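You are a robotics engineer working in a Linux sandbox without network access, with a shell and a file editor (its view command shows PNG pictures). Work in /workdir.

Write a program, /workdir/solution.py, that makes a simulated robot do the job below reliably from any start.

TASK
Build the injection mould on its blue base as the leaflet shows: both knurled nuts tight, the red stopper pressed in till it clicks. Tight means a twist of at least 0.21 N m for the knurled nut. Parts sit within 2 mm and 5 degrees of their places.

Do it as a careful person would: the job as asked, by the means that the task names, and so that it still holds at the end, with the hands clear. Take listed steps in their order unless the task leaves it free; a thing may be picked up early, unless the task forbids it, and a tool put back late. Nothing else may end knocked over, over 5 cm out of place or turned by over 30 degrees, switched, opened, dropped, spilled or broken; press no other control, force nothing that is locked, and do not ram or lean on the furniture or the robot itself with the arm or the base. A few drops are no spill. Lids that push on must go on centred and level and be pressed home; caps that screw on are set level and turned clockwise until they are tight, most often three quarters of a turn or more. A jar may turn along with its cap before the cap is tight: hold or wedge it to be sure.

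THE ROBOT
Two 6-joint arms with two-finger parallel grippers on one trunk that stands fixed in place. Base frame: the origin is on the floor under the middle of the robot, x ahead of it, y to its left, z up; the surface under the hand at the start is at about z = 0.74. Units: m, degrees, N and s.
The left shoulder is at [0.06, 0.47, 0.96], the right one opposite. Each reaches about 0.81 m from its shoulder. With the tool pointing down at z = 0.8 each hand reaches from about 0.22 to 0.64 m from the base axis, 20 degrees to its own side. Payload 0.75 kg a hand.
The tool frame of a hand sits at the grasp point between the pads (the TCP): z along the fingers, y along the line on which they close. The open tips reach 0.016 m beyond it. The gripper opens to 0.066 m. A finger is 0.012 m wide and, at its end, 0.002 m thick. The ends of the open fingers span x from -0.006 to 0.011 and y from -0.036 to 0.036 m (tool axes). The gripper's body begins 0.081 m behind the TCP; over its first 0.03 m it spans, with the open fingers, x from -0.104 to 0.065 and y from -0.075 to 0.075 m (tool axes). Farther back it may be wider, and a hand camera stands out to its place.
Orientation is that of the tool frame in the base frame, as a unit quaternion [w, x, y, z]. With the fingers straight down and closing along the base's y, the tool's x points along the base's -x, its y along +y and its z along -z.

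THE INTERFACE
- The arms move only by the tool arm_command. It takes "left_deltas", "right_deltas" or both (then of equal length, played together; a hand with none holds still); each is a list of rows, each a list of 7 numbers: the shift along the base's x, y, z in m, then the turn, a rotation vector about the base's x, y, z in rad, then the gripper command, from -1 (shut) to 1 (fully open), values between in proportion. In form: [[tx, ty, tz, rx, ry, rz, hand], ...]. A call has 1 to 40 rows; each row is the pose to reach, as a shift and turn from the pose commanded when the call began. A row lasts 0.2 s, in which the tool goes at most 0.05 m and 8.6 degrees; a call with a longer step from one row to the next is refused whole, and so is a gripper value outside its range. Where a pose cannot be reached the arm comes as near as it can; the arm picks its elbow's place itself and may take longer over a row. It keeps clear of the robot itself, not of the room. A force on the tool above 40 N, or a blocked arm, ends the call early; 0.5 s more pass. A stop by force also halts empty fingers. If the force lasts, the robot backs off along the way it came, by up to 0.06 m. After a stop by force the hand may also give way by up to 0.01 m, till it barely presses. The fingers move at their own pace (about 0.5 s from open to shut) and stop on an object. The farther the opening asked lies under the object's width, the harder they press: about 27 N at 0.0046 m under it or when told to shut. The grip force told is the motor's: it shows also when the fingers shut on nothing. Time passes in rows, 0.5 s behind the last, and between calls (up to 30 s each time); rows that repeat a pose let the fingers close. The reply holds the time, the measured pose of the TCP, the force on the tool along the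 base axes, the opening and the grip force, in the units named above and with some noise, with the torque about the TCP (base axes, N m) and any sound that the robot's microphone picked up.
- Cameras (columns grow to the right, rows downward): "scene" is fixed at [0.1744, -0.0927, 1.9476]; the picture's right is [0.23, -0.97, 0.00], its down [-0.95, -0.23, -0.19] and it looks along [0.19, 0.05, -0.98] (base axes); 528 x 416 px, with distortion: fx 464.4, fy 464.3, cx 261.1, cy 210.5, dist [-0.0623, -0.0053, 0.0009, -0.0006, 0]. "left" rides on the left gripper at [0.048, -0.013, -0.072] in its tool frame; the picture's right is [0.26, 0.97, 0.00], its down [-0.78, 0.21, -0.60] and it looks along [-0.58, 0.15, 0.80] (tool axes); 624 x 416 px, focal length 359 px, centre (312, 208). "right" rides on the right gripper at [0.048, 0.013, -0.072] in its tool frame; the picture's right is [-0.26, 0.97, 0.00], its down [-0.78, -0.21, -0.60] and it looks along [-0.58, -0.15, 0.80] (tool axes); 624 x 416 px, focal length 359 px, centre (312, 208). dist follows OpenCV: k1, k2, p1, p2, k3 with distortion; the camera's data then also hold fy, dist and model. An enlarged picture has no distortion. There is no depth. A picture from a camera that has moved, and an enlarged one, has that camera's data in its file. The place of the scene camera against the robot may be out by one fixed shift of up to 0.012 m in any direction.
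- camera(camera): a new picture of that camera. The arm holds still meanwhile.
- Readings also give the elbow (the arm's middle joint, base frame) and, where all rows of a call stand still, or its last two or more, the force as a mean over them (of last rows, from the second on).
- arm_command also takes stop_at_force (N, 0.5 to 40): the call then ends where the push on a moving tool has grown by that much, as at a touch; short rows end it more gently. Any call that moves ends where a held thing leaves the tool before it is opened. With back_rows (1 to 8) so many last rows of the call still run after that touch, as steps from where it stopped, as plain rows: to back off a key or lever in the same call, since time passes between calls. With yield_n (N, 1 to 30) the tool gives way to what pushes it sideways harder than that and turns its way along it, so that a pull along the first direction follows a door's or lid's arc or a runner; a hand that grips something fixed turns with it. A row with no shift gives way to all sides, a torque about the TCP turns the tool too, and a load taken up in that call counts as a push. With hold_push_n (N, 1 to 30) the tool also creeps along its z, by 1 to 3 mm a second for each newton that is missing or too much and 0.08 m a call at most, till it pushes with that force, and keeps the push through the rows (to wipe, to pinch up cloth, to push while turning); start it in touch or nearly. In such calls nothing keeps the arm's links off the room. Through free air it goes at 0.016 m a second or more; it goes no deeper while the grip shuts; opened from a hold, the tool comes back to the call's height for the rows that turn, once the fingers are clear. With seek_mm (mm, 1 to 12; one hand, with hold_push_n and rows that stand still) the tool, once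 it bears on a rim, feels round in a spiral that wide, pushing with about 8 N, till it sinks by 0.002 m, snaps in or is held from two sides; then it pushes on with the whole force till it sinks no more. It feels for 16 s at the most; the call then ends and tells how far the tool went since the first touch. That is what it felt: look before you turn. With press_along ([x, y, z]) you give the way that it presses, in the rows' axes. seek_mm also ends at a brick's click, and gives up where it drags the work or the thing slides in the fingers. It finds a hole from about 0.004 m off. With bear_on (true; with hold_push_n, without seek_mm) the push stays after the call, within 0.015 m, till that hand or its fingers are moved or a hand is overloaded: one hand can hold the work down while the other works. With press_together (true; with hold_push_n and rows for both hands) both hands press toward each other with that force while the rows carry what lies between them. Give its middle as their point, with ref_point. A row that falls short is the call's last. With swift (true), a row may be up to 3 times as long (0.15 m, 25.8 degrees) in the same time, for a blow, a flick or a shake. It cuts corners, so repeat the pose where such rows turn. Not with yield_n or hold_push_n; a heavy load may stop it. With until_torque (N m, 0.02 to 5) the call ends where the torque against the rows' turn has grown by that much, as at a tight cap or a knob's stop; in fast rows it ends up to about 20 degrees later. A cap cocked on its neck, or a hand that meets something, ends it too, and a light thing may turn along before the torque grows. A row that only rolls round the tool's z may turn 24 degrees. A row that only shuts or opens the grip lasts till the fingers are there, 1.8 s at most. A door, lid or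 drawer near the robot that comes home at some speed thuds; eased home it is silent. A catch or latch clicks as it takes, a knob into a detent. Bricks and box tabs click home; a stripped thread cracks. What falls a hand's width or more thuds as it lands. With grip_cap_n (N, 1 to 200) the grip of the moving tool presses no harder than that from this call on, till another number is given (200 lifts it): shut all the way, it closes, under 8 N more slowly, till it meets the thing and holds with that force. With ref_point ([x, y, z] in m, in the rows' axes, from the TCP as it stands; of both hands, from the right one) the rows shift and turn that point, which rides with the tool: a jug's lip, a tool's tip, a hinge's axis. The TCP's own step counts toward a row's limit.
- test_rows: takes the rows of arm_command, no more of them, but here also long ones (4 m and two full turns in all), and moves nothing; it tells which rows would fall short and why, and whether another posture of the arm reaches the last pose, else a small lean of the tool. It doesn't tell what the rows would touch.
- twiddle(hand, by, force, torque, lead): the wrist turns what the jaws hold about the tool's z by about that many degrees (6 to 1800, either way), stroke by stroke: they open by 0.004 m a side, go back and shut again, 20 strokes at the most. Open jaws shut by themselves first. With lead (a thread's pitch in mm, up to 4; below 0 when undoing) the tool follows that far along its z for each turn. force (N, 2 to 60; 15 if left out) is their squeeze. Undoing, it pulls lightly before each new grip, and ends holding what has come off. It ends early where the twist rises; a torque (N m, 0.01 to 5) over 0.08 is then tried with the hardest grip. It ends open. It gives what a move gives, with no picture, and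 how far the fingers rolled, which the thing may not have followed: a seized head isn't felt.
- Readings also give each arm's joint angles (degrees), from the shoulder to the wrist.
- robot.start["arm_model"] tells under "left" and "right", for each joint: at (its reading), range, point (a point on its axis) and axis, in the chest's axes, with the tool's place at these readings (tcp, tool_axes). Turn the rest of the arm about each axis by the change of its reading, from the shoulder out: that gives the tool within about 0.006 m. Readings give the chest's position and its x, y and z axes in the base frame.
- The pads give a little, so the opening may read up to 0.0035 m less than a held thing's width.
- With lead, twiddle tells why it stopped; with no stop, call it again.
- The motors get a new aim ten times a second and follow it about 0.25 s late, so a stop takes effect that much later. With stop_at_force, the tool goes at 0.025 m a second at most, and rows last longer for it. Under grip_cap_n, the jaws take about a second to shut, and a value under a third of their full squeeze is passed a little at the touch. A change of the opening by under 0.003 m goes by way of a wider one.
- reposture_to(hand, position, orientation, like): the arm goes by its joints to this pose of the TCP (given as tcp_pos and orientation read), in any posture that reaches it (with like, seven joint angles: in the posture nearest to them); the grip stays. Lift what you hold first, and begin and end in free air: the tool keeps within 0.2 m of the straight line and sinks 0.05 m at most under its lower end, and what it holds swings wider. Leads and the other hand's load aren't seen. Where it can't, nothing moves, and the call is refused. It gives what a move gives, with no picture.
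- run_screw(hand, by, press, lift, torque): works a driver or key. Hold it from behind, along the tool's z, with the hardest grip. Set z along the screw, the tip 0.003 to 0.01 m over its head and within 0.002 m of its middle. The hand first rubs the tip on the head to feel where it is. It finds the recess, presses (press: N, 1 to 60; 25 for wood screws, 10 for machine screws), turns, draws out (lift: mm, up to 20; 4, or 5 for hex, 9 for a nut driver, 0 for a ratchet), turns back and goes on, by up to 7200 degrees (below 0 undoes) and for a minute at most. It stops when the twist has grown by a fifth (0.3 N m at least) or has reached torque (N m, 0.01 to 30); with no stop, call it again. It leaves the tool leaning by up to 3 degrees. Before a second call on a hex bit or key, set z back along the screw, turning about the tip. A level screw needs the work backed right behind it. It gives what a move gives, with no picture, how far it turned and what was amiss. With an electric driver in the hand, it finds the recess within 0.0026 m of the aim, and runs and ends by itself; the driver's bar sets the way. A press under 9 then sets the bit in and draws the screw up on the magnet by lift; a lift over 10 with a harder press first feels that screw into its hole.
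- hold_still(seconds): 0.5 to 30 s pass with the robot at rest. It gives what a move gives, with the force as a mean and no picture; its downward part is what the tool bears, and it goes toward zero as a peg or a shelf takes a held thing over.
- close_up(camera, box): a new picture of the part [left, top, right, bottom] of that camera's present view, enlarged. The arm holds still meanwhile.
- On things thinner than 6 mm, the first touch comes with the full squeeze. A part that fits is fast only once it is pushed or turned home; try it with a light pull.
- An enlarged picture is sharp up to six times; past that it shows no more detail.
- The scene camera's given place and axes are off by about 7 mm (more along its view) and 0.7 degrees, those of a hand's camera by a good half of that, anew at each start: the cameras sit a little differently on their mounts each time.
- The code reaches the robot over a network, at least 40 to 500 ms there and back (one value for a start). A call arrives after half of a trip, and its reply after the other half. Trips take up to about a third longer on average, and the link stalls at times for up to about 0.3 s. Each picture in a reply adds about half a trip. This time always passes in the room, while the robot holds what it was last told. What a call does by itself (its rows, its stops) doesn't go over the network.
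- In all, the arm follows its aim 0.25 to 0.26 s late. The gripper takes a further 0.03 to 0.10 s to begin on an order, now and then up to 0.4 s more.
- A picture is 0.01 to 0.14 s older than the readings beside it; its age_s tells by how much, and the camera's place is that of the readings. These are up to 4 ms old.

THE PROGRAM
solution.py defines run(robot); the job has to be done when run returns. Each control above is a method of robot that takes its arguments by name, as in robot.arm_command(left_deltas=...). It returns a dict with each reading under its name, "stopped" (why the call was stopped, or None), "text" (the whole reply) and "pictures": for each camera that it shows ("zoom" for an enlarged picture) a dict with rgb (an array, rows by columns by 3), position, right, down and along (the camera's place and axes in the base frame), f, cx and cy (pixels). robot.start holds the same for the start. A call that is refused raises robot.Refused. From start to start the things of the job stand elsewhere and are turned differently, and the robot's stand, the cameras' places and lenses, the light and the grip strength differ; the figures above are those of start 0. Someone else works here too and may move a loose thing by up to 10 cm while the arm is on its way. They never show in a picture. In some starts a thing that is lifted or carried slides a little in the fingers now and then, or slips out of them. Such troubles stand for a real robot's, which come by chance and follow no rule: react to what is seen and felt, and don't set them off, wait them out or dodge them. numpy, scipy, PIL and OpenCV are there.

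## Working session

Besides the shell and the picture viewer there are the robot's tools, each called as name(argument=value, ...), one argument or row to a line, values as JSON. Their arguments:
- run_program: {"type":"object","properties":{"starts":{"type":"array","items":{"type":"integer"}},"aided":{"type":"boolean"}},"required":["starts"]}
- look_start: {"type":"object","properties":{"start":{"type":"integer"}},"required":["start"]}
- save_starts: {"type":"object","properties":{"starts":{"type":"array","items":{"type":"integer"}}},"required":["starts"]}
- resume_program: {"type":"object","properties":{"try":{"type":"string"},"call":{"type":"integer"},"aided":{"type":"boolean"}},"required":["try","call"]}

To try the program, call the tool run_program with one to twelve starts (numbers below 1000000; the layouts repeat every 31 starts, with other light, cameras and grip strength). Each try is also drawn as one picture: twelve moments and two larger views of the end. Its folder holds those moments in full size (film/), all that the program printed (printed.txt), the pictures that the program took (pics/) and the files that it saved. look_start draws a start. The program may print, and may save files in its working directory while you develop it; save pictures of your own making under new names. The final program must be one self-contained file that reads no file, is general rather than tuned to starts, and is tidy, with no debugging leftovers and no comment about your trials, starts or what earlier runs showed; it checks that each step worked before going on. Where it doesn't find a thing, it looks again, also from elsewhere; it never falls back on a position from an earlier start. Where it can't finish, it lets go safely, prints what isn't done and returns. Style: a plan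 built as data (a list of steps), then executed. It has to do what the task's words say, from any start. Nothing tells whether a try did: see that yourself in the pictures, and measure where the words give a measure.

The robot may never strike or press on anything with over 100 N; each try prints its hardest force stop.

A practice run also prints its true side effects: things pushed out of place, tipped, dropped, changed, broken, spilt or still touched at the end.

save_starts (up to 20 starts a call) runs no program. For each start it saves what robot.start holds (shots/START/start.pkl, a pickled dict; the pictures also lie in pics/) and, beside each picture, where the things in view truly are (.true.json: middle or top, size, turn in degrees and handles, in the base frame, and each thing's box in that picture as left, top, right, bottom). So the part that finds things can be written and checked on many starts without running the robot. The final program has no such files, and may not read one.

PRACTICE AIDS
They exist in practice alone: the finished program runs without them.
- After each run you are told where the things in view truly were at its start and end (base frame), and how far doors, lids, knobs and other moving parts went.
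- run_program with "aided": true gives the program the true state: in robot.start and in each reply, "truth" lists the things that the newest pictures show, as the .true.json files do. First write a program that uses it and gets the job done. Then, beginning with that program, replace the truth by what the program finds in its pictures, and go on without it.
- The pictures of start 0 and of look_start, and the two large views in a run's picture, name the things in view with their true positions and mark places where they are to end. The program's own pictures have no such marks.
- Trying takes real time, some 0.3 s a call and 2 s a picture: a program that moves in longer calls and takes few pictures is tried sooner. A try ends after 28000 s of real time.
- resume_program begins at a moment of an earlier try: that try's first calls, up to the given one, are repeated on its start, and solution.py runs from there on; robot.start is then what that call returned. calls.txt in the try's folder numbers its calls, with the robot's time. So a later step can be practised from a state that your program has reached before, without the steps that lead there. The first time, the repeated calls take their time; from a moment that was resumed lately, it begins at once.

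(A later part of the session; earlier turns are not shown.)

```bash
cd /workdir; cat src/a_geom.py src/b_shape.py src/c_view.py src/d_kin.py
```

```text
"""Builds the injection mould on its blue base with two arms, guided by their cameras."""
import functools
import itertools
from collections import Counter, namedtuple

import cv2
import numpy as np
from scipy.optimize import least_squares
from scipy.spatial import ConvexHull
from scipy.spatial.transform import Rotation

MM = 1e-3
DEG = np.pi / 180
X, Y, Z = np.eye(3)


# ---------------------------------------------------------------- rigid motions

def rot(vector):
    return cv2.Rodrigues(np.array(vector, float))[0]


def rotvec(matrix):
    sine = np.array([matrix[2, 1] - matrix[1, 2], matrix[0, 2] - matrix[2, 0], matrix[1, 0] - matrix[0, 1]]) / 2
    angle = np.arctan2(norm(sine), (matrix[0, 0] + matrix[1, 1] + matrix[2, 2] - 1) / 2)
    return unit(sine) * angle if angle < 3 else Rotation.from_matrix(matrix[:3, :3]).as_rotvec()


def pose(turn=None, place=(0, 0, 0)):
    frame = np.eye(4)
    if turn is not None:
        frame[:3, :3] = turn
    frame[:3, 3] = place
    return frame


def shift(place):
    return pose(None, place)


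def inv(frame):
    return pose(frame[:3, :3].T, -frame[:3, :3].T @ frame[:3, 3])


def carry(frame, points):
    return np.asarray(points, float) @ frame[:3, :3].T + frame[:3, 3]


def nudge(frame, step):
    """The frame shifted by step[:3] and turned about its own origin by step[3:]."""
    return pose(rot(step[3:]) @ frame[:3, :3], frame[:3, 3] + step[:3])


def gap(frame, other):
    """The step that nudges other onto frame."""
    return np.r_[frame[:3, 3] - other[:3, 3], rotvec(frame[:3, :3] @ other[:3, :3].T)]


def about(point, vector):
    turn = rot(vector)
    return pose(turn, point - turn @ point)


def norm(vector):
    return float(np.linalg.norm(vector))


def unit(vector):
    return np.asarray(vector, float) / max(norm(vector), 1e-12)


def skew(v):
    return np.array([[0, -v[2], v[1]], [v[2], 0, -v[0]], [-v[1], v[0], 0]])


def heading(vector):
    return float(np.arctan2(vector[1], vector[0]))


def towards(angle):
    return np.array([np.cos(angle), np.sin(angle), 0])


def level(frame):
    return pose(rot(Z * heading(frame[:3, 0])), frame[:3, 3])


def wrap(angle, period=2 * np.pi):
    return (angle + period / 2) % period - period / 2


def angle_between(a, b):
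    return float(np.arccos(np.clip(unit(a) @ unit(b), -1, 1)))


def swing(a, b):
    """The shortest rotation vector that takes direction a to direction b."""
    return unit(np.cross(a, b)) * angle_between(a, b)


def stiffness(*spreads, axes=np.eye(3)):
    """The information matrix of a pose known to so many mm along and degrees about the three axes."""
    turn = np.kron(np.eye(2), axes[:3, :3])
    return turn / (np.array(spreads) * np.repeat([MM, DEG], 3)) ** 2 @ turn.T


# ---------------------------------------------------------------- shapes

PLAIN, PRINTED, FINE, COARSE = range(4)  # a chamfer shows as two fine edges from nearby, as one coarse edge from afar


class Shape:
    """Edges and solids of a thing in its own frame; the builders take millimetres."""

    def __init__(self, hulls=(), rods=()):
        self.edges = np.zeros((0, 14))  # point, tangent, both face normals, length, style
        self.hulls = list(hulls)        # corners, face planes
        self.rods = list(rods)          # x, y, radius, bottom, top

    def _add(self, points, tangents, first, second, length, style=PLAIN):
        columns = [np.broadcast_to(c, points.shape) for c in (points, tangents, first, second)]
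        extra = np.tile([length * MM, style], (len(points), 1))
        self.edges = np.vstack([self.edges, np.hstack([columns[0] * MM, *columns[1:], extra])])
        return self

    def line(self, a, b, first=Z, second=Z, style=PLAIN):
        a, b = np.array(a, float), np.array(b, float)
        count = int(np.clip(norm(b - a) / (5 if style == PRINTED else 2.5), 4, 40))
        along = (np.arange(count)[:, None] + 1) / (count + 1)
        return self._add(a + along * (b - a), unit(b - a), first, second, norm(b - a) / count, style)

    def circle(self, x, y, radius, z, first=(0, 1), second=(0, 1), style=PLAIN):
        """The faces that meet at the circle have normals (outward, upward)."""
        count = int(np.clip(radius * (2 if style == PRINTED else 5), 16, 56))
        out = spokes(count)
        return self._add([x, y, z] + radius * out, np.cross(Z, out), first[0] * out + first[1] * Z,
                         second[0] * out + second[1] * Z, 2 * np.pi * radius / count, style)

    def hull(self, corners):
        corners = np.array(corners, float) * MM
        self.hulls.append((corners, np.unique(ConvexHull(corners).equations.round(7), axis=0)))
        return self

    def block(self, length, width, height, at=(0, 0, 0)):
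        half = np.array([length, width, height]) / 2
        centre, axes = at + half * Z, np.eye(3)
        for k, i, j in ((0, 1, 2), (1, 2, 0), (2, 0, 1)):
            for a, b in itertools.product((-1, 1), repeat=2):
                middle = centre + half * (a * axes[i] + b * axes[j])
                self.line(middle - half * axes[k], middle + half * axes[k], a * axes[i], b * axes[j])
        return self.hull(centre + half * list(itertools.product((-1, 1), repeat=3)))

    def holes(self, places, diameter, top=None, bottom=None, chamfer=0):
        for (x, y), (z, way) in itertools.product(places, ((top, 1), (bottom, -1))):
            rims = ((0, 1, FINE), (1, 0, FINE), (0.3, 0.5, COARSE)) if chamfer else ((0, 0, PLAIN),)
            for wider, deeper, style in rims if z is not None else ():
                self.circle(x, y, diameter / 2 + wider * chamfer, z - way * deeper * chamfer, (0, way), (0, way), style)
        return self

    def rod(self, diameter, bottom, top, chamfers=(0, 0), places=((0, 0),)):
        """An upright cylinder; an end whose chamfer is None shows no edge."""
        radius = diameter / 2
        for x, y in places:
            for z, way, chamfer in ((bottom, -1, chamfers[0]), (top, 1, chamfers[1])):
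                if chamfer:
                    self.circle(x, y, radius, z - way * chamfer, (1, 0), (0.7, 0.7 * way), FINE)
                    self.circle(x, y, radius - chamfer, z, (0, way), (0.7, 0.7 * way), FINE)
                if chamfer is not None:
                    self.circle(x, y, radius - 0.3 * chamfer, z - 0.4 * way * chamfer, (1, 0), (0, way), COARSE if chamfer else PLAIN)
            self.rods.append(np.array([x, y, radius, bottom + (chamfers[0] or 0), top - (chamfers[1] or 0)]) * MM)
        return self

    def print_on(self, at, frames, rings):
        for x, y, a, b in frames:
            for side in (-1, 1):
                self.line(np.add(at, (x - a / 2, y + side * b / 2, 0)), np.add(at, (x + a / 2, y + side * b / 2, 0)), style=PRINTED)
                self.line(np.add(at, (x + side * a / 2, y - b / 2, 0)), np.add(at, (x + side * a / 2, y + b / 2, 0)), style=PRINTED)
        for x, y, diameter in rings:
            self.circle(at[0] + x, at[1] + y, diameter / 2, at[2], style=PRINTED)
        return self

    def join(self, other, frame):
        """Adds another shape that stands upright at that pose."""
        turn, e = frame[:3, :3], other.edges
        turned = (e[:, 3:12].reshape(-1, 3) @ turn.T).reshape(-1, 9)
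        self.edges = np.vstack([self.edges, np.c_[carry(frame, e[:, :3]), turned, e[:, 12:]]])
        self.hulls += [(carry(frame, corners), planes @ inv(frame)) for corners, planes in other.hulls]
        self.rods += [np.r_[carry(frame, (x, y, 0))[:2], radius, np.add(ends, frame[2, 3])] for x, y, radius, *ends in other.rods]
        return self

    def blocks(self):
        return Shape(hulls=self.hulls)

    def pegs(self):
        return Shape(rods=self.rods)

    def solids(self):
        """The corner points of each solid."""
        return [corners for corners, _ in self.hulls] + [
            np.vstack([[x, y, z] + radius * spokes(16) for z in (bottom, top)]) for x, y, radius, bottom, top in self.rods]

    def skin(self):
        """Points along the edges and all over the cylinders."""
        rings = [[x, y, z] + radius * spokes(24) for x, y, radius, bottom, top in self.rods for z in np.arange(bottom, top, 4 * MM)]
        return np.vstack([self.edges[self.edges[:, 13] != COARSE, :3], *self.solids(), *rings])

    def hides(self, points, eye, grow=-0.25 * MM):
        """Which of the points the solids cover for an eye; all in this shape's frame."""
        ray = eye - points
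        ray[np.abs(ray) < 1e-9] = 1e-9
        hidden = np.zeros(len(points), bool)
        for _, planes in self.hulls:
            rate = planes[:, :3] @ ray.T
            cross = (grow - planes[:, 3:] - planes[:, :3] @ points.T) / rate
            hidden |= np.where(rate < 0, cross, 0).max(0, initial=0) < np.where(rate > 0, cross, 1).min(0, initial=1)
        if self.rods:
            x, y, radius, bottom, top = np.array(self.rods).T[:, :, None]
            x, y, flat = points[:, 0] - x, points[:, 1] - y, (ray[:, :2] ** 2).sum(1)
            middle = -(x * ray[:, 0] + y * ray[:, 1]) / flat
            square = middle ** 2 - (x ** 2 + y ** 2 - (radius + grow) ** 2) / flat
            half = np.sqrt(np.maximum(square, 0))
            a, b = (bottom - grow - points[:, 2]) / ray[:, 2], (top + grow - points[:, 2]) / ray[:, 2]
            enter = np.maximum(np.maximum(middle - half, np.minimum(a, b)), 0)
            hidden |= ((square > 0) & (enter < np.minimum(np.minimum(middle + half, np.maximum(a, b)), 1))).any(0)
        return hidden

    def outline(self, eye, nearby):
        """Rows of point, tangent, length and style for the edges that face an eye in this frame."""
        e = self.edges[self.edges[:, 13] != (COARSE if nearby else FINE)]
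        sight = eye - e[:, :3]
        sight /= np.linalg.norm(sight, axis=1)[:, None]
        facing = np.maximum((sight * e[:, 6:9]).sum(1), (sight * e[:, 9:12]).sum(1)) > 0.05
        rows = [e[facing][:, [0, 1, 2, 3, 4, 5, 12, 13]]]
        for x, y, radius, bottom, top in self.rods:
            off = eye[:2] - [x, y]
            if norm(off) > 1.3 * radius:
                count = int(np.clip((top - bottom) / (1.5 * MM), 3, 24))
                for side in (-1, 1):
                    way = heading(off) + side * np.arccos(radius / norm(off))
                    row = np.tile([x + radius * np.cos(way), y + radius * np.sin(way), 0, 0, 0, -side,
                                   (top - bottom) / count, 0], (count, 1))
                    row[:, 2] = bottom + (top - bottom) * (np.arange(count) + 0.5) / count
                    rows.append(row)
        return np.vstack(rows)


def spokes(count):
    angles = np.arange(count) * 2 * np.pi / count
    return np.c_[np.cos(angles), np.sin(angles), 0 * angles]


def pair(x, y=0):
    return sorted({(a * x, b * y) for a in (-1, 1) for b in (-1, 1)})


# ---------------------------------------------------------------- pictures and edge fitting

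class View:
    """A picture, the pose of its camera, and the fingers that stand before the lens."""

    def __init__(self, picture, frame, fingers=Shape(), mount=np.eye(4), backdrop=None):
        self.rgb = np.ascontiguousarray(picture["rgb"], np.uint8)
        self.focal = float(picture["f"])
        self.centre = np.array([picture["cx"], picture["cy"]]) - 0.5
        self.size = np.array(self.rgb.shape[1::-1])
        self.frame, self.fingers, self.mount, self.backdrop, self.masks = frame, fingers, mount, backdrop, {}
        self.tone = cv2.GaussianBlur(self.rgb.astype(np.float32) + 25, (0, 0), 0.7)
        self.free = 1 - cv2.dilate(self.silhouette(fingers, frame @ inv(mount)), np.ones((9, 9), np.uint8))

    @property
    def eye(self):
        return self.frame[:3, 3]

    def pixels(self, points):
        local = carry(inv(self.frame), points)
        return self.centre + self.focal * local[..., :2] / np.maximum(local[..., 2:], 1e-4)

    def rays(self, pixels):
        flat = (np.asarray(pixels, float) - self.centre) / self.focal
        return np.concatenate([flat, np.ones(flat.shape[:-1] + (1,))], -1) @ self.frame[:3, :3].T

    def on_level(self, pixels, z):
        rays = self.rays(pixels)
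        return self.eye + rays * (z - self.eye[2]) / np.minimum(rays[..., 2:], -1e-3)

    def holds(self, pixels, border=3):
        return np.all((pixels >= border) & (pixels < self.size - 1 - border), -1)

    def silhouette(self, shape, frame):
        mask = np.zeros(self.rgb.shape[:2], np.uint8)
        for corners in shape.solids():
            corners = carry(frame, corners)
            depths = (corners - self.eye) @ self.frame[:3, 2] - 0.012
            front, back = depths > 0, depths <= 0
            if front.any():
                share = (depths[front, None] / (depths[front, None] - depths[back]))[..., None]
                cuts = corners[front, None] * (1 - share) + corners[back] * share
                fill(mask, self.pixels(np.vstack([corners[front], cuts.reshape(-1, 3)])), 1)
        return mask

    def sample(self, image, pixels):
        pixels = pixels.astype(np.float32)
        return cv2.remap(image, pixels[..., 0], pixels[..., 1], cv2.INTER_LINEAR, borderMode=cv2.BORDER_REPLICATE)


def fill(image, points, value):
    """Paints the convex hull of the points."""
    points = np.round(np.clip(points, -2e4, 2e4) * 8).astype(np.int32)
    return cv2.fillConvexPoly(image, cv2.convexHull(points), value, shift=3)


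def camera_frame(picture):
    axes = np.array([picture["right"], picture["down"], picture["along"]], float).T
    return pose(Rotation.from_matrix(axes).as_matrix(), picture["position"])


class Trace:
    """The edges of a shape at some pose as a view should show them, and what it shows across each."""

    def __init__(self, view, shape, frame, screens=()):
        eye = carry(inv(frame), view.eye)
        rows = shape.outline(eye, view.focal * MM > 2.8 * norm(eye))
        rows = rows[view.holds(view.pixels(carry(frame, rows[:, :3])))]
        for other, place in ((view.fingers, view.frame @ inv(view.mount)), *screens):
            rows = rows[~other.hides(carry(inv(place) @ frame, rows[:, :3]), carry(inv(place), view.eye), 0.8 * MM)]
        rows = rows[~shape.hides(rows[:, :3], eye)]
        points = carry(frame, rows[:, :3])
        self.view, self.local, self.printed = view, rows[:, :3], rows[:, 7] == PRINTED
        self.pixels = view.pixels(points)
        run = (view.pixels(carry(frame, rows[:, :3] + 1e-4 * rows[:, 3:6])) - self.pixels) / 1e-4
        speed = np.maximum(np.linalg.norm(run, axis=1), 1e-6)
        self.along = run / speed[:, None]
        self.across = self.along[:, ::-1] * [-1, 1]
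        self.weight = np.minimum(speed * rows[:, 6] / 5, 1)

    def strengths(self, reach):
        """The edge at each whole pixel from -reach to reach across the outline: as it is, and against the brightness."""
        steps = np.arange(-reach - 3, reach + 4)[None, :, None]
        grid = self.pixels[:, None] + steps * self.across[:, None]
        before, tone, after = (self.view.sample(self.view.tone, grid + k * self.along[:, None]) for k in (-1.3, 0, 1.3))
        tone = (before + tone + after) / 3
        step, slant, red = tone[:, 4:-2] - tone[:, 2:-4], (after - before)[:, 3:-3], tone[..., 0]
        step, slant = np.einsum("ijk,ijk->ij", step, step), np.einsum("ijk,ijk->ij", slant, slant)
        ridge = np.maximum(red[:, 3:-3] - (red[:, 6:] + red[:, :-6]) / 2, 0) ** 2
        plain = np.where(self.printed[:, None], ridge, step)
        return np.sqrt(plain), np.sqrt(np.maximum(plain - 1.5 * slant, 0)) * 3 / (tone[:, 3:-3] @ np.ones(3, np.float32))

    def search(self, reach):
        """Keeps the places and merits of the edges that lie within reach across the outline."""
        plain, relative = self.strengths(reach + 1)
        left, middle, right, relative = plain[:, :-2], plain[:, 1:-1], plain[:, 2:], relative[:, 1:-1]
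        peak = (middle >= left) & (middle > right) & (relative > 0.045)
        self.offsets = np.arange(-reach, reach + 1) + (right - left) / np.maximum(4 * middle - 2 * left - 2 * right, 1e-6) * peak
        nearby = cv2.dilate(relative, np.ones((1, 9), np.uint8))
        self.merits = peak * relative ** 2 / (relative ** 2 + 0.09 ** 2 + (0.3 * nearby) ** 2)

    def misses(self, frame, width):
        """For each point the way in pixels to its likeliest edge, and how far that is to be trusted."""
        moved = ((self.view.pixels(carry(frame, self.local)) - self.pixels) * self.across).sum(1)
        ways = self.offsets - moved[:, None]
        trust = self.merits / (1 + (ways / width) ** 2) ** 2
        best = np.arange(len(ways)), trust.argmax(1)
        return ways[best], trust[best]

    def slopes(self, frame):
        """Pixels across the outline for each component of a nudge of the shape."""
        view = self.view
        points = carry(frame, self.local)
        local = carry(inv(view.frame), points)
        push = np.c_[self.across, -(self.across * local[:, :2]).sum(1) / local[:, 2]] * view.focal / local[:, 2:]
        push = push @ view.frame[:3, :3].T
        return np.c_[push, np.cross(points - frame[:3, 3], push)]


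Fit = namedtuple("Fit", "frame score support information")


def fit(shape, start, views, prior, expected=None, screens=(), reaches=(10, 5, 3)):
    """Pulls a shape onto the edges in the views, tied to the expected pose with the prior information."""
    expected = start if expected is None else expected
    frame, result = start, Fit(start, 0.0, 0.0, np.zeros((6, 6)))
    for reach in reaches:
        traces = [t for t in (Trace(v, shape, frame, screens) for v in views) if len(t.pixels) > 5]
        if not traces:
            return Fit(frame, 0.0, 0.0, np.zeros((6, 6)))
        for trace in traces:
            trace.search(reach)
        for width in reach * np.array([1.0, 0.7, 0.5, 0.4]):
            information, pull = np.zeros((6, 6)), np.zeros(6)
            for trace in traces:
                ways, trust = trace.misses(frame, width)
                slopes = trace.slopes(frame)
                weighted = slopes.T * trust * trace.weight / (0.8 * width) ** 2
                information += weighted @ slopes
                pull += weighted @ ways
            frame = nudge(frame, np.linalg.solve(information + prior, pull - prior @ gap(frame, expected)))
        support = sum((t.misses(frame, 2.0)[1] * t.weight).sum() for t in traces)
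        result = Fit(frame, support / (sum(t.weight.sum() for t in traces) + 2), support, information)
    return result


def slides(shape, frame, view, reach, screens=(), count=1):
    """The shifts square to the line of sight, within reach pixels, that lay most of the outline on edges."""
    trace = Trace(view, shape, frame, screens)
    if len(trace.pixels) < 6:
        return [np.zeros(3)]
    stride = max(1, int(reach / 14))
    span = int(reach * 1.42) + 2
    strength = trace.strengths(span)[1]
    merit = (strength ** 2 / (strength ** 2 + 0.15 ** 2)).astype(np.float32)
    merit = cv2.blur(cv2.dilate(merit, np.ones((1, 2 * stride + 1), np.uint8)), (2 * stride + 1, 1))
    steps = np.arange(-int(reach), int(reach) + 1, stride)
    moves = np.stack(np.meshgrid(steps, steps), -1).reshape(-1, 2)
    index = np.round(trace.across @ moves.T).astype(int) + span
    scores = trace.weight @ np.take_along_axis(merit, index, 1)
    depth = np.mean(carry(inv(view.frame) @ frame, trace.local)[:, 2])
    found = []
    for _ in range(count):
        move = moves[scores.argmax()]
        found.append(view.frame[:3, :2] @ move * depth / view.focal)
        scores[np.linalg.norm(moves - move, axis=1) < 4 * stride + 2] = -1
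    return found


def locate(shape, guess, view, prior, spread, screens=(), count=2):
    """The best fit of a shape that lies within about spread (m) of the guess."""
    reach = min(90, spread * view.focal / norm(guess[:3, 3] - view.eye))
    fits = [fit(shape, shift(way) @ guess, [view], prior, guess, screens, (14, 8, 4, 3))
            for way in slides(shape, guess, view, reach, screens, count)]
    return max(fits, key=lambda f: f.score)


# ---------------------------------------------------------------- the arm's geometry

DOWN = np.diag([-1.0, 1.0, -1.0])
TIP = np.array([2.5, 0, 16]) * MM  # the point between the fingertips in the tool's frame

# Cross sections of a finger from its tip backward: z, least and greatest x, inner and outer y (mm, tool axes).
FINGER = np.array([(16, -2.6, 7.5, 0, 2.1), (-30, -22, 17.5, 4, 22), (-40, -27, 26, 5, 26), (-54, -29, 26, 6, 29)])


def finger_section(row, width, side):
    z, back, front, inner, outer = row
    return np.array([(x, side * (width / 2 / MM + y), z) for x, y in ((back, inner), (front, inner), (front, outer), (back, outer))])


def finger_solids(width):
    shape = Shape()
    for side, k in itertools.product((-1, 1), (slice(0, 2), slice(1, 4))):
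        shape.hull(np.vstack([finger_section(row, width, side) for row in FINGER[k]]))
    return shape


def finger_edges(width):
    shape = Shape()
    for side in (-1, 1):
        tip = np.array([2.5, side * width / 2 / MM, 16])
        near, far = tip + [4.93, side * 2.05, 0], tip - 4.93 * X
        shape.line(near, near + [10.65, side * 20.7, -50], X, -X).line(far, far + [-17.05, side * 4.65, -50], X, -X)
        shape.line(tip + 4.93 * X, far, X, -X)
    return shape


def hand_turn(yaw, lean=0.0):
    """Fingers down, the camera behind them as seen along yaw; a positive lean swings the tips forward."""
    return rot(Z * yaw) @ rot(-Y * lean) @ DOWN


class Linkage:
    """An arm with a waist, a shoulder, an elbow and a ball wrist, and how far it truly lies off its readings."""

    SPREADS = np.r_[[4 * DEG] * 6, [0.5 * DEG] * 3]  # joint offsets; give of shoulder, elbow and wrist per N m

    def __init__(self, model, chest):
        points, axes, at = np.array(model["point"]) + chest, np.array(model["axis"]), np.array(model["at"]) * DEG
        self.side = np.sign(axes[0, 2])
        self.shoulder = points[1]
        self.upper, self.fore = norm(points[3] - points[1]), norm(points[5] - points[3])
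        self.hand = norm(np.array(model["tcp"]) + chest - points[5])
        self.crook = np.arctan2((points[3] - points[1]) @ towards(self.side * at[0]), points[3, 2] - points[1, 2]) - at[1]
        self.limits = np.delete(np.array(model["range"]), 2, 0) * DEG
        self.errors = np.zeros(9)

    def chain(self, q):
        """The tool's pose, and a point on and the direction of each joint's axis."""
        waist = rot(Z * q[0])
        elbow = self.shoulder + self.upper * waist @ [np.sin(q[1] + self.crook), 0, np.cos(q[1] + self.crook)]
        fore = waist @ rot(Y * (q[1] + q[2])) @ rot(Z * q[3])
        wrist = elbow + self.fore * fore[:, 2]
        tool = fore @ rot(Y * q[4]) @ rot(Z * q[5])
        return (pose(tool, wrist + self.hand * tool[:, 2]),
                np.array([self.shoulder, self.shoulder, elbow, wrist, wrist, wrist]),
                np.array([Z, waist[:, 1], waist[:, 1], fore[:, 2], fore[:, 1], tool[:, 2]]))

    def tool(self, q):
        return self.chain(q)[0]

    def jacobian(self, q, point=None):
        tool, points, axes = self.chain(q)
        return np.vstack([np.cross(axes, (tool[:3, 3] if point is None else point) - points).T, axes.T])

    def slack(self, tools):
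        """How much farther the arm could stretch at these poses."""
        return self.upper + self.fore - np.linalg.norm(tools[..., :3, 3] - self.hand * tools[..., :3, 2] - self.shoulder, axis=-1)

    def angles(self, tools):
        """The joint angles, elbow up and wrist bent forward, for one pose or an array of them, or for as near as the arm reaches."""
        x, y, z = np.moveaxis(tools[..., :3, 3] - self.hand * tools[..., :3, 2] - self.shoulder, -1, 0)
        bend = np.arccos(np.clip((x * x + y * y + z * z - self.upper ** 2 - self.fore ** 2) / (2 * self.upper * self.fore), -1, 0.965))
        lift = np.arctan2(np.hypot(x, y), z) - np.arctan2(self.fore * np.sin(bend), self.upper + self.fore * np.cos(bend))
        waist = np.arctan2(y, x)
        c, s, cp, sp = (f(a)[..., None] for a in (waist, lift + bend) for f in (np.cos, np.sin))
        out, left, up = c * tools[..., 0, :3] + s * tools[..., 1, :3], c * tools[..., 1, :3] - s * tools[..., 0, :3], tools[..., 2, :3]
        under, ahead = cp * out - sp * up, sp * out + cp * up
        return np.stack([waist, lift - self.crook, bend + self.crook, np.arctan2(left[..., 2], under[..., 2]),
                         np.arccos(np.clip(ahead[..., 2], -1, 1)), np.arctan2(ahead[..., 1], -ahead[..., 0])], -1)

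    def torques(self, q, load=0.0):
        """What the weight of the links and of a load (kg) puts on each joint."""
        tool, points, axes = self.chain(q)
        masses = ((0.8, (points[1] + points[2]) / 2, 2), (0.75, (points[2] + points[3]) / 2, 3),
                  (0.8, carry(tool, [-0.02, 0, -0.115]), 6), (load, tool[:3, 3], 6))
        levers = np.c_[axes[:, 1], -axes[:, 0]]
        return 9.8 * sum(mass * ((centre - points)[:, :2] * levers).sum(1) * (np.arange(6) < joints) for mass, centre, joints in masses)

    def bent(self, q, load=0.0):
        """How far each joint truly is from its reading."""
        return self.errors[:6] + self.errors[[6, 6, 7, 8, 8, 8]] * self.torques(q, load)

    def read(self, reply, hand):
        """The joint angles that agree best with both the joint and the pose readings."""
        q = np.delete(reply[hand + "_joint angles"], 2) * DEG * [self.side, 1, 1, self.side, 1, self.side]
        tool = pose(Rotation.from_quat(np.roll(reply[hand + "_orientation"], -1)).as_matrix(), reply[hand + "_tcp_pos"])
        weighted = self.jacobian(q).T @ stiffness(0.08, 0.08, 0.08, 0.05, 0.05, 0.05)
        return q + np.linalg.solve(weighted @ self.jacobian(q) + np.eye(6) / (0.03 * DEG) ** 2, weighted @ gap(tool, self.tool(q)))
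```

```bash
cd /workdir; cat src/e_bench.py src/e_parts.py src/g_find.py
```

```text
# ---------------------------------------------------------------- the bench

TABLE = 0.74
TRAY = np.array([329, 289.3, 8])
TRAY_OFFSET = 275
PIN_SOCKETS = ((-24.3, 370), (-24.3, 310))

# Both trays, with their print and their holders, in a frame on the table midway between them.
TRAYS = (
    Shape().block(*TRAY, (0, TRAY_OFFSET, 0))
    .print_on((0.7, TRAY_OFFSET, 8),
              [(-100, 70, 56, 92), (-100, -65, 56, 92), (110, -50, 62, 148), (3, -40, 62, 32), (3, -105, 62, 32)],
              [(-25, 95, 28), (-25, 35, 28), (35, 95, 20), (35, 35, 20), (85, 100, 28), (138, 100, 28)])
    .rod(22.4, 8, 21, places=PIN_SOCKETS).rod(6, 8, 19, places=[(35.7, 370), (35.7, 310)]),
    Shape().block(*TRAY, (0, -TRAY_OFFSET, 0))
    .print_on((0.7, -TRAY_OFFSET, 8), [(-95, 50, 62, 148), (110, 50, 62, 148)],
              [(5, 100, 24), (5, 40, 24), (5, -25, 30), (35, -95, 50), (115, -95, 22), (-45, -95, 34), (-110, -95, 34)])
    .rod(10, 8, 17, places=[(5.7, -175), (5.7, -235)]).rod(19, 8, 19.5, places=[(5.7, -300)])
    .rod(15, 8, 20, places=[(115.7, -370)]),
)


def leaflet_shape():
    up, face = rot(Y * 28 * DEG) @ Z * 297, -rot(Y * 28 * DEG) @ X
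    left, right = np.array([0, 210, 3]), np.array([0, -210, 3])
    shape = Shape().line(left, right, face, face).line(left, left + up, face, face).line(right, right + up, face, face)
    for shares in zip(np.arange(6) / 6, np.arange(1, 7) / 6):
        shape.hull([(corner + share * up) * [1, 1, raised] for corner in (left, right) for share in shares for raised in (0, 1)])
    return shape


LEAFLET = leaflet_shape()


def off_trays(points):
    """How far points in the bench's frame lie outside the trays' outlines; below zero on a tray."""
    beyond = np.abs(np.stack([points[..., 0], np.abs(points[..., 1]) - TRAY_OFFSET * MM], -1)) - TRAY[:2] / 2 * MM
    return np.linalg.norm(np.maximum(beyond, 0), axis=-1) + np.minimum(beyond.max(-1), 0)


def on_table(points, margin=0.0):
    """Whether points in the bench's frame lie at least that far in from the table's edges."""
    x, y = points[..., 0], points[..., 1]
    return (x > margin - 0.209) & (y > margin - 0.495) & (y - x < 0.697 - 1.42 * margin) & (x < 0.45 - margin)


# ---------------------------------------------------------------- the parts

class Kind:
    """A kind of part. Its frame lies in its middle, with x along the mould and z up; a fingertip fits into its hooks."""

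    def __init__(self, name, paint, shape, reversible=False, hooks=()):
        self.name, self.paint, self.reversible, self.hooks, self.round = name, paint, reversible, hooks, not shape.hulls
        heights = shape.edges[:, 2]
        self.shape = Shape().join(shape, shift(-Z * (heights.min() + heights.max()) / 2))
        self.points = self.shape.skin()
        self.size = np.ptp(self.points, axis=0)
        self.plate, self.mass = self.size[0] > 0.08, 2600 * self.size.prod()
        self.spins = np.array([pose(rot(Z * angle * DEG)) for angle in range(0, 360, 15 if self.round else 180)])
        self.flips = np.array([np.eye(4), pose(rot(np.pi * X))][:1 + reversible])

    def like(self, frame, other):
        """Of the poses in which the part looks as it does at frame, the one nearest to the other pose."""
        frames = (frame @ self.flips[:, None] @ self.spins).reshape(-1, 4, 4)
        frame = frames[(frames[:, :3, :3] * other[:3, :3]).sum((1, 2)).argmax()]
        return pose(rot(swing(other[:3, 2], frame[:3, 2])) @ other[:3, :3], frame[:3, 3]) if self.round else frame

    def resting(self, turn, place):
        """The pose with that turn in which the part's lowest point is level with the place."""
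        return pose(turn, place - Z * (self.points @ turn[2]).min())


def tube(outer, inner, height, chamfer, inner_chamfer):
    return Shape().rod(outer, 0, height, (chamfer, chamfer)).holes(MIDDLE, inner, height, 0, inner_chamfer)


MIDDLE = pair(0)
PILLAR = 12 * MM
BASE = Kind("mould base", "blue", Shape().block(178.6, 99.3, 15.8, (0, 0, 1.8)).rod(12, 18, 105, (None, None), pair(58))
            .rod(7.95, 109, 126, (None, 1.1), pair(58)).rod(6, 18, 60, (None, 1), pair(34))
            .rod(6, 18, 27, (None, 1), pair(58, 19)).hull([(x, y, z) for x, y in pair(87, 47) for z in (0, 2)]))
SPACER = Kind("spacer block", "black", Shape().block(26, 55.9, 42.8).holes(MIDDLE, 13.4, 42.8, 0).holes(pair(0, 19), 7.3, 42.8, 0), True)
EJECTOR = Kind("ejector plate", "red", Shape().block(86, 49.9, 10).holes(pair(34), 7.3, 10, 0).holes(pair(17), 13.4, 10))
PIN = Kind("ejector pin", "steel", Shape().rod(11.8, 0, 4, (0.6, 0)).rod(6, 4, 63, (None, 1)))
PIN_LIE = 92.8 * DEG  # how far a pin is tipped when it lies on its head and its point
PIN_HEAD = Shape().rod(11.8, -31.5, -27.5)
RETAINER = Kind("retainer plate", "yellow", Shape().block(86, 50, 9).holes(pair(34) + pair(17), 6.9, 9, 0), True)
SPRING = Kind("return spring", "green", Shape().rod(13.55, 0.8, 22.2).holes(MIDDLE, 8.5, 22.2, 0.8), True)
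CORE = Kind("core plate", "steel", Shape().block(142, 56, 16).holes(pair(58), 12.6, 16, 0).holes(pair(17), 22.6, 16)
            .holes(pair(17), 7, None, 0), hooks=(-17, 17))
INSERT = Kind("core insert", "orange", tube(22.05, 7.1, 18, 1.2, 1), True)
CAVITY = Kind("cavity plate", "steel", Shape().block(142, 56, 20).holes(pair(58), 18.6, 20, 0).holes(MIDDLE, 10.7, 20)
              .holes(pair(17), 23, None, 0), hooks=(-58, 58))
BUSH = Kind("guide bush", "yellow", tube(17.55, 13.3, 31, 0.9, 0), True)
TOP = Kind("top plate", "blue", Shape().block(142, 56, 12).holes(pair(58), 19, 12, 0).holes(MIDDLE, 11, 12, 0), True, (-58, 58))
NUT = Kind("knurled nut", "steel", tube(27.8, 8.6, 14, 1, 0.6), True)
SPRUE = Kind("sprue bush", "steel", Shape().rod(9.6, 0, 18.5, (1, None)).rod(24, 18.5, 32, (0, 1)).holes(MIDDLE, 5.4, 32, None, 1))
RING = Kind("locating ring", "black", tube(44, 24.8, 10, 1, 1), True)
STOPPER = Kind("dust stopper", "red", Shape().rod(5, 0, 7.2, (0.8, None)).rod(15.6, 7.2, 20, (0.9, 0.9)))
KINDS = (BASE, CORE, CAVITY, TOP, EJECTOR, RETAINER, SPACER, RING, INSERT, BUSH, STOPPER, SPRING, NUT, SPRUE, PIN)
TWINS = (SPACER, INSERT, BUSH, SPRING, NUT, PIN)


# ---------------------------------------------------------------- finding parts

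# Log ratios of red to green and of green to blue, against the table's.
HUES = {"blue": (-0.3, -0.47), "red": (0.81, 0.08), "orange": (0.47, 0.34), "yellow": (0.17, 0.58), "green": (-0.57, 0.39)}


class Relief:
    """The height of the highest thing over each square of a grid on the table."""

    STEP, CORNER, CELLS = 1.5 * MM, np.array([0.0, -0.8]), (700, 1100)

    def __init__(self, things):
        self.heights = np.full(self.CELLS, TABLE, np.float32)
        solids = [carry(frame, corners) for shape, frame in things for corners in shape.solids()]
        for corners in sorted(solids, key=lambda c: c[:, 2].max()):
            fill(self.heights, ((corners[:, :2] - self.CORNER) / self.STEP)[:, ::-1], float(corners[:, 2].max()))
        self.grown = {0: self.heights}

    def under(self, points, margin=0):
        """The greatest height within margin (mm) of each point."""
        if margin not in self.grown:
            self.grown[margin] = cv2.dilate(self.heights, disc(2 * round(margin * MM / self.STEP) + 1))
        cells = np.clip(((points[..., :2] - self.CORNER) / self.STEP + 0.5).astype(int), 0, np.subtract(self.CELLS, 1))
        return self.grown[margin][cells[..., 0], cells[..., 1]]

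    def clearance(self, frames, points, margin):
        """How far the points, carried by each of the frames, could sink before they touch."""
        points = points @ np.swapaxes(frames[..., :3, :3], -1, -2) + frames[..., None, :3, 3]
        return (points[..., 2] - self.under(points, margin)).min(-1)


def disc(across):
    return cv2.getStructuringElement(cv2.MORPH_ELLIPSE, (int(across) // 2 * 2 + 1,) * 2)


def painted(view, kind):
    """Which pixels have the paint of that kind of part, in patches that are not too thin for it."""
    paint, thinnest = key = kind.paint, 3.2 if kind is PIN else 6 if kind.paint == "steel" else 2
    if key not in view.masks:
        table, trays = view.backdrop
        red, green, blue = cv2.split(np.log((cv2.blur(view.tone, (3, 3)) - 15) / (table - 15)).astype(np.float32))
        a, b, light = red - green, green - blue, (red + green + blue) / 3
        scale = view.focal * MM / (view.eye[2] - TABLE + 0.03)
        if paint in HUES:
            x, y = np.divide(HUES[paint], norm(HUES[paint]) ** 2)
            mask = (a * x + b * y > 0.45) & (np.abs(b * x - a * y) < 0.3 * (a * x + b * y)) & ((paint != "green") | (b > 0.235))
        elif paint == "black":
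            mask = (light < -0.45) & (np.abs(b) < 0.14) & (a < 0.12) & (a > np.where(light < -1.1, -0.36, -0.12))
        else:
            sharp = (cv2.morphologyEx(light, cv2.MORPH_GRADIENT, disc(3)) > 0.07).astype(np.uint8)
            apart, on_trays = cv2.morphologyEx(sharp, cv2.MORPH_CLOSE, disc(9 * scale)), view.silhouette(trays, np.eye(4)) > 0
            mask = (np.abs(a + 0.02) < 0.13) & (np.abs(b + 0.03) < 0.1) & (light > -1.0) & ((apart > 0) | on_trays | (cv2.blur(b, (5, 5)) < -0.028))
            if kind is PIN:  # on a coloured part it mirrors the colour, and only its gleam tells
                mask |= ~on_trays & (cv2.morphologyEx(np.minimum(np.minimum(red, green), blue), cv2.MORPH_TOPHAT, disc(10 * scale)) > 0.2)
        view.masks[key] = cv2.morphologyEx(mask.astype(np.uint8), cv2.MORPH_OPEN, disc(max(3, thinnest * scale)))
    return view.masks[key]


def blobs(share, across):
    """How well a patch of that width stands out at each place of a 2 mm grid."""
    return cv2.GaussianBlur(share, (0, 0), 175 * across) - 0.7 * cv2.GaussianBlur(share, (0, 0), 525 * across)


def streaks(share):
    """How well a lying pin, in any direction, stands out at each place of a 2 mm grid."""
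    grid, merits = np.stack(np.mgrid[-40:41:2, -40:41:2, 0:1], -1)[:, :, 0], []
    for way in spokes(36)[:18]:
        along, across = np.abs(grid @ way), grid @ np.cross(Z, way)
        kernels = [(along < 30) * np.exp(-((across - aside) / 2.5) ** 2) for aside in (0, -9, 9)] + [(along > 34) * np.exp(-(across / 2.5) ** 2)]
        middle, left, right, ends = (cv2.filter2D(share, -1, kernel / kernel.sum()) for kernel in kernels)
        merits.append(middle - np.maximum(left, right) - 0.5 * ends)
    return np.max(merits, 0)


class Search:
    """Looks through some views for parts, other than the things that are known already."""

    def __init__(self, views, bench, floors, known, decoys=()):
        self.views, self.bench, self.screens, self.decoys = views, bench, [], decoys
        self.open = [view.free.copy() for view in views]
        local = np.stack(np.mgrid[-0.23:0.34:0.002, -0.52:0.68:0.002, 0:1], -1)[:, :, 0]
        self.allowed = on_table(local, -0.003)
        self.floor = carry(bench, local)
        self.floor[..., 2] = Relief(floors).under(self.floor)
        self.floors = floors
        for shape, frame in known:
            self.explain(shape, frame)

    def explain(self, shape, frame):
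        self.screens.append((shape, frame))
        for view, mask in zip(self.views, self.open):
            mask[cv2.dilate(view.silhouette(shape, frame), np.ones((5, 5), np.uint8)) > 0] = 0

    def share(self, kind, height):
        """For each place on the floor, the share of the views that show the part's paint at that height over it."""
        points = self.floor + Z * height
        votes, seen = np.zeros((2, *points.shape[:2]), np.float32)
        for view, mask in zip(self.views, self.open):
            pixels = view.pixels(points)
            valid = view.holds(pixels) * view.sample(mask, pixels)
            votes += valid * view.sample(painted(view, kind), pixels)
            seen += valid
        return votes / (seen + 0.5)

    def peaks(self, merit, radius, count, weights=None):
        """The places of most merit, each moved to the middle of the weights within the radius."""
        merit = merit * self.allowed
        for _ in range(count):
            best = np.unravel_index(merit.argmax(), merit.shape)
            if merit[best] < 0.06:
                return
            place = self.floor[best]
            for _ in range(3):
                near = np.linalg.norm((self.floor - place)[..., :2], axis=2) < radius
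                place = place if weights is None else np.average(self.floor[near], 0, weights[near] + 1e-6)
                merit[near] = 0
            yield place

    def candidates(self, kind, count):
        """The places where the views agree most on a patch of the part's paint."""
        if kind is PIN:
            low, high = self.share(kind, 0.0045), self.share(kind, kind.size[2])
            return interleaved([self.peaks(streaks(low), 0.02, count), self.peaks(np.minimum(blobs(low, 0.012), 2 * blobs(high, 0.006)), 0.02, count)])
        heights = (0.014, 0.03) if kind in (NUT, SPRUE) else (min(0.7 * kind.size[2], 0.018),)
        shares = [self.allowed * self.share(kind, height) for height in heights]
        return interleaved([self.peaks(blobs(share, kind.size[:2].min()), 0.6 * kind.size.max(), count, share ** 2) for share in shares])

    def best_at(self, kind, place):
        """The merit and pose of the likeliest way in which the part lies about that place."""
        views = clearest(self.views, self.open, place + 0.01 * Z, kind.size.max() / 2)
        screens = nearby(self.screens, place, kind.size.max() / 2 + 0.07)
        if not views:
            return 0.0, None
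        merit, frame = likeliest_pose(kind, place, views, Relief(self.floors + screens), screens + nearby(self.floors[1:], place, 0.1))
        doubts = sum(norm(frame[:3, 3] - decoy) < 0.015 for decoy in self.decoys) + (not on_table(carry(inv(self.bench), frame[:3, 3]), 0.002))
        return merit * 0.6 ** doubts, frame

    def find(self, kinds):
        """A pose for as many of the kinds as can be made out, with the kind and the merit of each."""
        found, wanted = [], sorted(kinds, key=KINDS.index)
        while wanted:
            rivals = [kind for kind in wanted if kind.paint == wanted[0].paint and kind.size.max() > 0.8 * wanted[0].size.max()]
            wanted = [kind for kind in wanted if kind not in rivals]
            options = []
            for place in self.candidates(rivals[0], len(rivals) + 4):
                options += [(*self.best_at(kind, place), kind) for kind in dict.fromkeys(rivals)]
                if len(distinct(options, rivals, SURE)) == len(rivals):
                    break
            for merit, frame, kind in distinct(options, rivals, LIKELY):
                found.append((kind, frame, merit))
                self.explain(kind.shape, frame)
        return found


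SURE, LIKELY = 0.55, 0.32


def nearby(things, place, radius):
    return [(shape, frame) for shape, frame in things
            if ((carry(frame, np.vstack(shape.solids())) - place) @ spokes(16).T).min(0).max() < radius]


def interleaved(sources):
    """The places from each source in turn, leaving out those that came up before."""
    given = []
    for place in itertools.chain(*itertools.zip_longest(*sources)):
        if place is not None and all(norm(place - other) > 0.005 for other in given):
            given.append(place)
            yield place


def distinct(options, kinds, least):
    """The best options, one for each of the kinds and no two at one place."""
    chosen, kinds = [], list(kinds)
    for merit, frame, kind in sorted(options, key=lambda option: -option[0]):
        if merit > least and kind in kinds and all(norm(frame[:3, 3] - other[:3, 3]) > 0.9 * kind.size[:2].min() for _, other, _ in chosen):
            chosen.append((merit, frame, kind))
            kinds.remove(kind)
    return chosen


def clearest(views, masks, place, radius, count=4):
    """The views that show most of what lies around a place, and show it largest."""
    def worth(k):
        pixels = views[k].pixels(place + radius * np.vstack([spokes(8), 0.4 * spokes(8)]))[None]
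        shown = np.mean(views[k].holds(pixels) * views[k].sample(masks[k], pixels))
        return (shown - 0.3) * (views[k].focal / norm(views[k].eye - place)) ** 0.5
    return [views[k] for k in sorted(range(len(views)), key=worth, reverse=True)[:count] if worth(k) > 0]


def overlap(kind, frame, views):
    """How well the part's silhouettes and the patches of its paint cover each other."""
    both = either = 0
    for view in views:
        inside = view.silhouette(kind.shape, frame)
        rim = 2 * int(0.005 * view.focal / norm(view.eye - frame[:3, 3])) + 1
        paint = painted(view, kind) & cv2.dilate(inside, np.ones((rim, rim), np.uint8))
        both += cv2.countNonZero(inside & paint & view.free)
        either += cv2.countNonZero((inside | paint) & view.free)
    return both / max(either, 1)


def poised(kind, frame, relief):
    """Whether a part at that pose rests on what lies under it, without sinking into it."""
    points = carry(frame, kind.points)
    inner = carry(frame, kind.points * (1 - 0.005 / kind.size))
    touching = points[points[:, 2] < relief.under(points, 2) + 0.0025] - frame[:3, 3]
    sunk = np.mean(inner[:, 2] < relief.under(inner) - 0.001)
    return len(touching) > 0 and sunk < 0.02 and (touching @ spokes(12).T).max(0).min() > -0.002


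def merit_of(kind, found, views, relief):
    covered = min(1, overlap(kind, found.frame, views) / (0.8 if kind.paint in HUES else 0.5))
    return found.score * (0.3 + 0.7 * covered) * (1 if poised(kind, found.frame, relief) else 0.82)


def lies(kind, step=30):
    """The turns in which a part may rest on a level face, in groups, upright first."""
    yaws = [rot(Z * angle * DEG) for angle in range(0, 180, 20 if kind.plate else step)]
    upright, side = [np.eye(3)] if kind.round else yaws, PIN_LIE if kind is PIN else 90 * DEG
    yield upright
    if not kind.plate:
        axes = [Y] + ([] if kind.reversible else [-Y]) + ([] if kind.round else [X])
        yield [yaw @ rot(axis * side) for axis in axes for yaw in yaws]
        if not kind.reversible and kind is not PIN:
            yield [turn @ rot(np.pi * X) for turn in upright]


def head_first(frame, views, screens):
    """How well the head of a lying pin shows, and the pin's pose with the head at the end where it shows better."""
    options = []
    for end in (frame, frame @ pose(rot(np.pi * X))):
        if abs(end[2, 2]) < 0.14:
            end = pose(rot(Z * heading(end[:3, 2])) @ rot(Y * PIN_LIE), end[:3, 3])
        prior = stiffness(1.5, 1.5, 5, 0.1, 0.1, 0.1, axes=end)
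        options.append((np.mean([max(fit(PIN_HEAD, end @ shift(along * MM * Z), [view], prior, end, screens, (6, 4, 3)).score
                                     for along in (-4, -2, 0, 2, 4)) for view in views]), end))
    return max(options, key=lambda option: option[0])


def likeliest_pose(kind, place, views, relief, screens):
    scale = np.mean([view.focal / norm(view.eye - place) for view in views])
    wide = int(np.clip(0.2 * kind.size.max() * scale, 8, 30))

    def settled(guesses, prior):
        rough = sorted((fit(kind.shape, guess, views[:3], prior, None, screens, (wide, wide * 2 // 3)) for guess in guesses), key=lambda f: -f.score)
        fine = [fit(kind.shape, f.frame, views, prior, None, screens, (wide * 2 // 3, 5, 3)) for f in rough[:2 + len(rough) // 6]]
        return max(((merit_of(kind, f, views, relief), f.frame) for f in fine), key=lambda option: option[0])

    levels = np.unique(relief.under(place + np.vstack([0 * X, spokes(12)]) * (kind.size.max() / 2 + 0.004)))
    options = []
    for rank, turns in enumerate(lies(kind, 15 if kind is PIN else 30)):
        if all(merit < 0.7 for merit, _ in options):
            merit, frame = settled([kind.resting(turn, np.r_[place[:2], level]) for turn in turns
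                                    for level in ([relief.under(place)] if kind.plate else levels)], stiffness(30, 30, 0.7, 1, 1, 40))
            options.append((merit - 0.03 * rank, frame))
    if max(merit for merit, _ in options) > 0.15 and (len(levels) > 1 or all(merit < 0.6 for merit, _ in options)):
        guesses = [frame for _, frame in options[:1 if kind.plate else 2]]
        if not kind.plate:
            guesses += [kind.resting(rot(way * (35 if kind.round else 25) * DEG) @ frame[:3, :3], np.r_[place[:2], levels[0]])
                        for frame in guesses[:1 if kind.round else 2] for way in spokes(8)]
        merit, frame = settled(guesses, stiffness(30, 30, 5, 25, 25, 40))
        options.append((merit - 0.03, frame))
    merit, frame = max(options, key=lambda option: option[0])
    if kind is PIN and frame[2, 2] < 0.9:
        head, frame = head_first(frame, views, screens)
        merit *= min(1, 0.6 + 2 * head)
    return merit, frame
```

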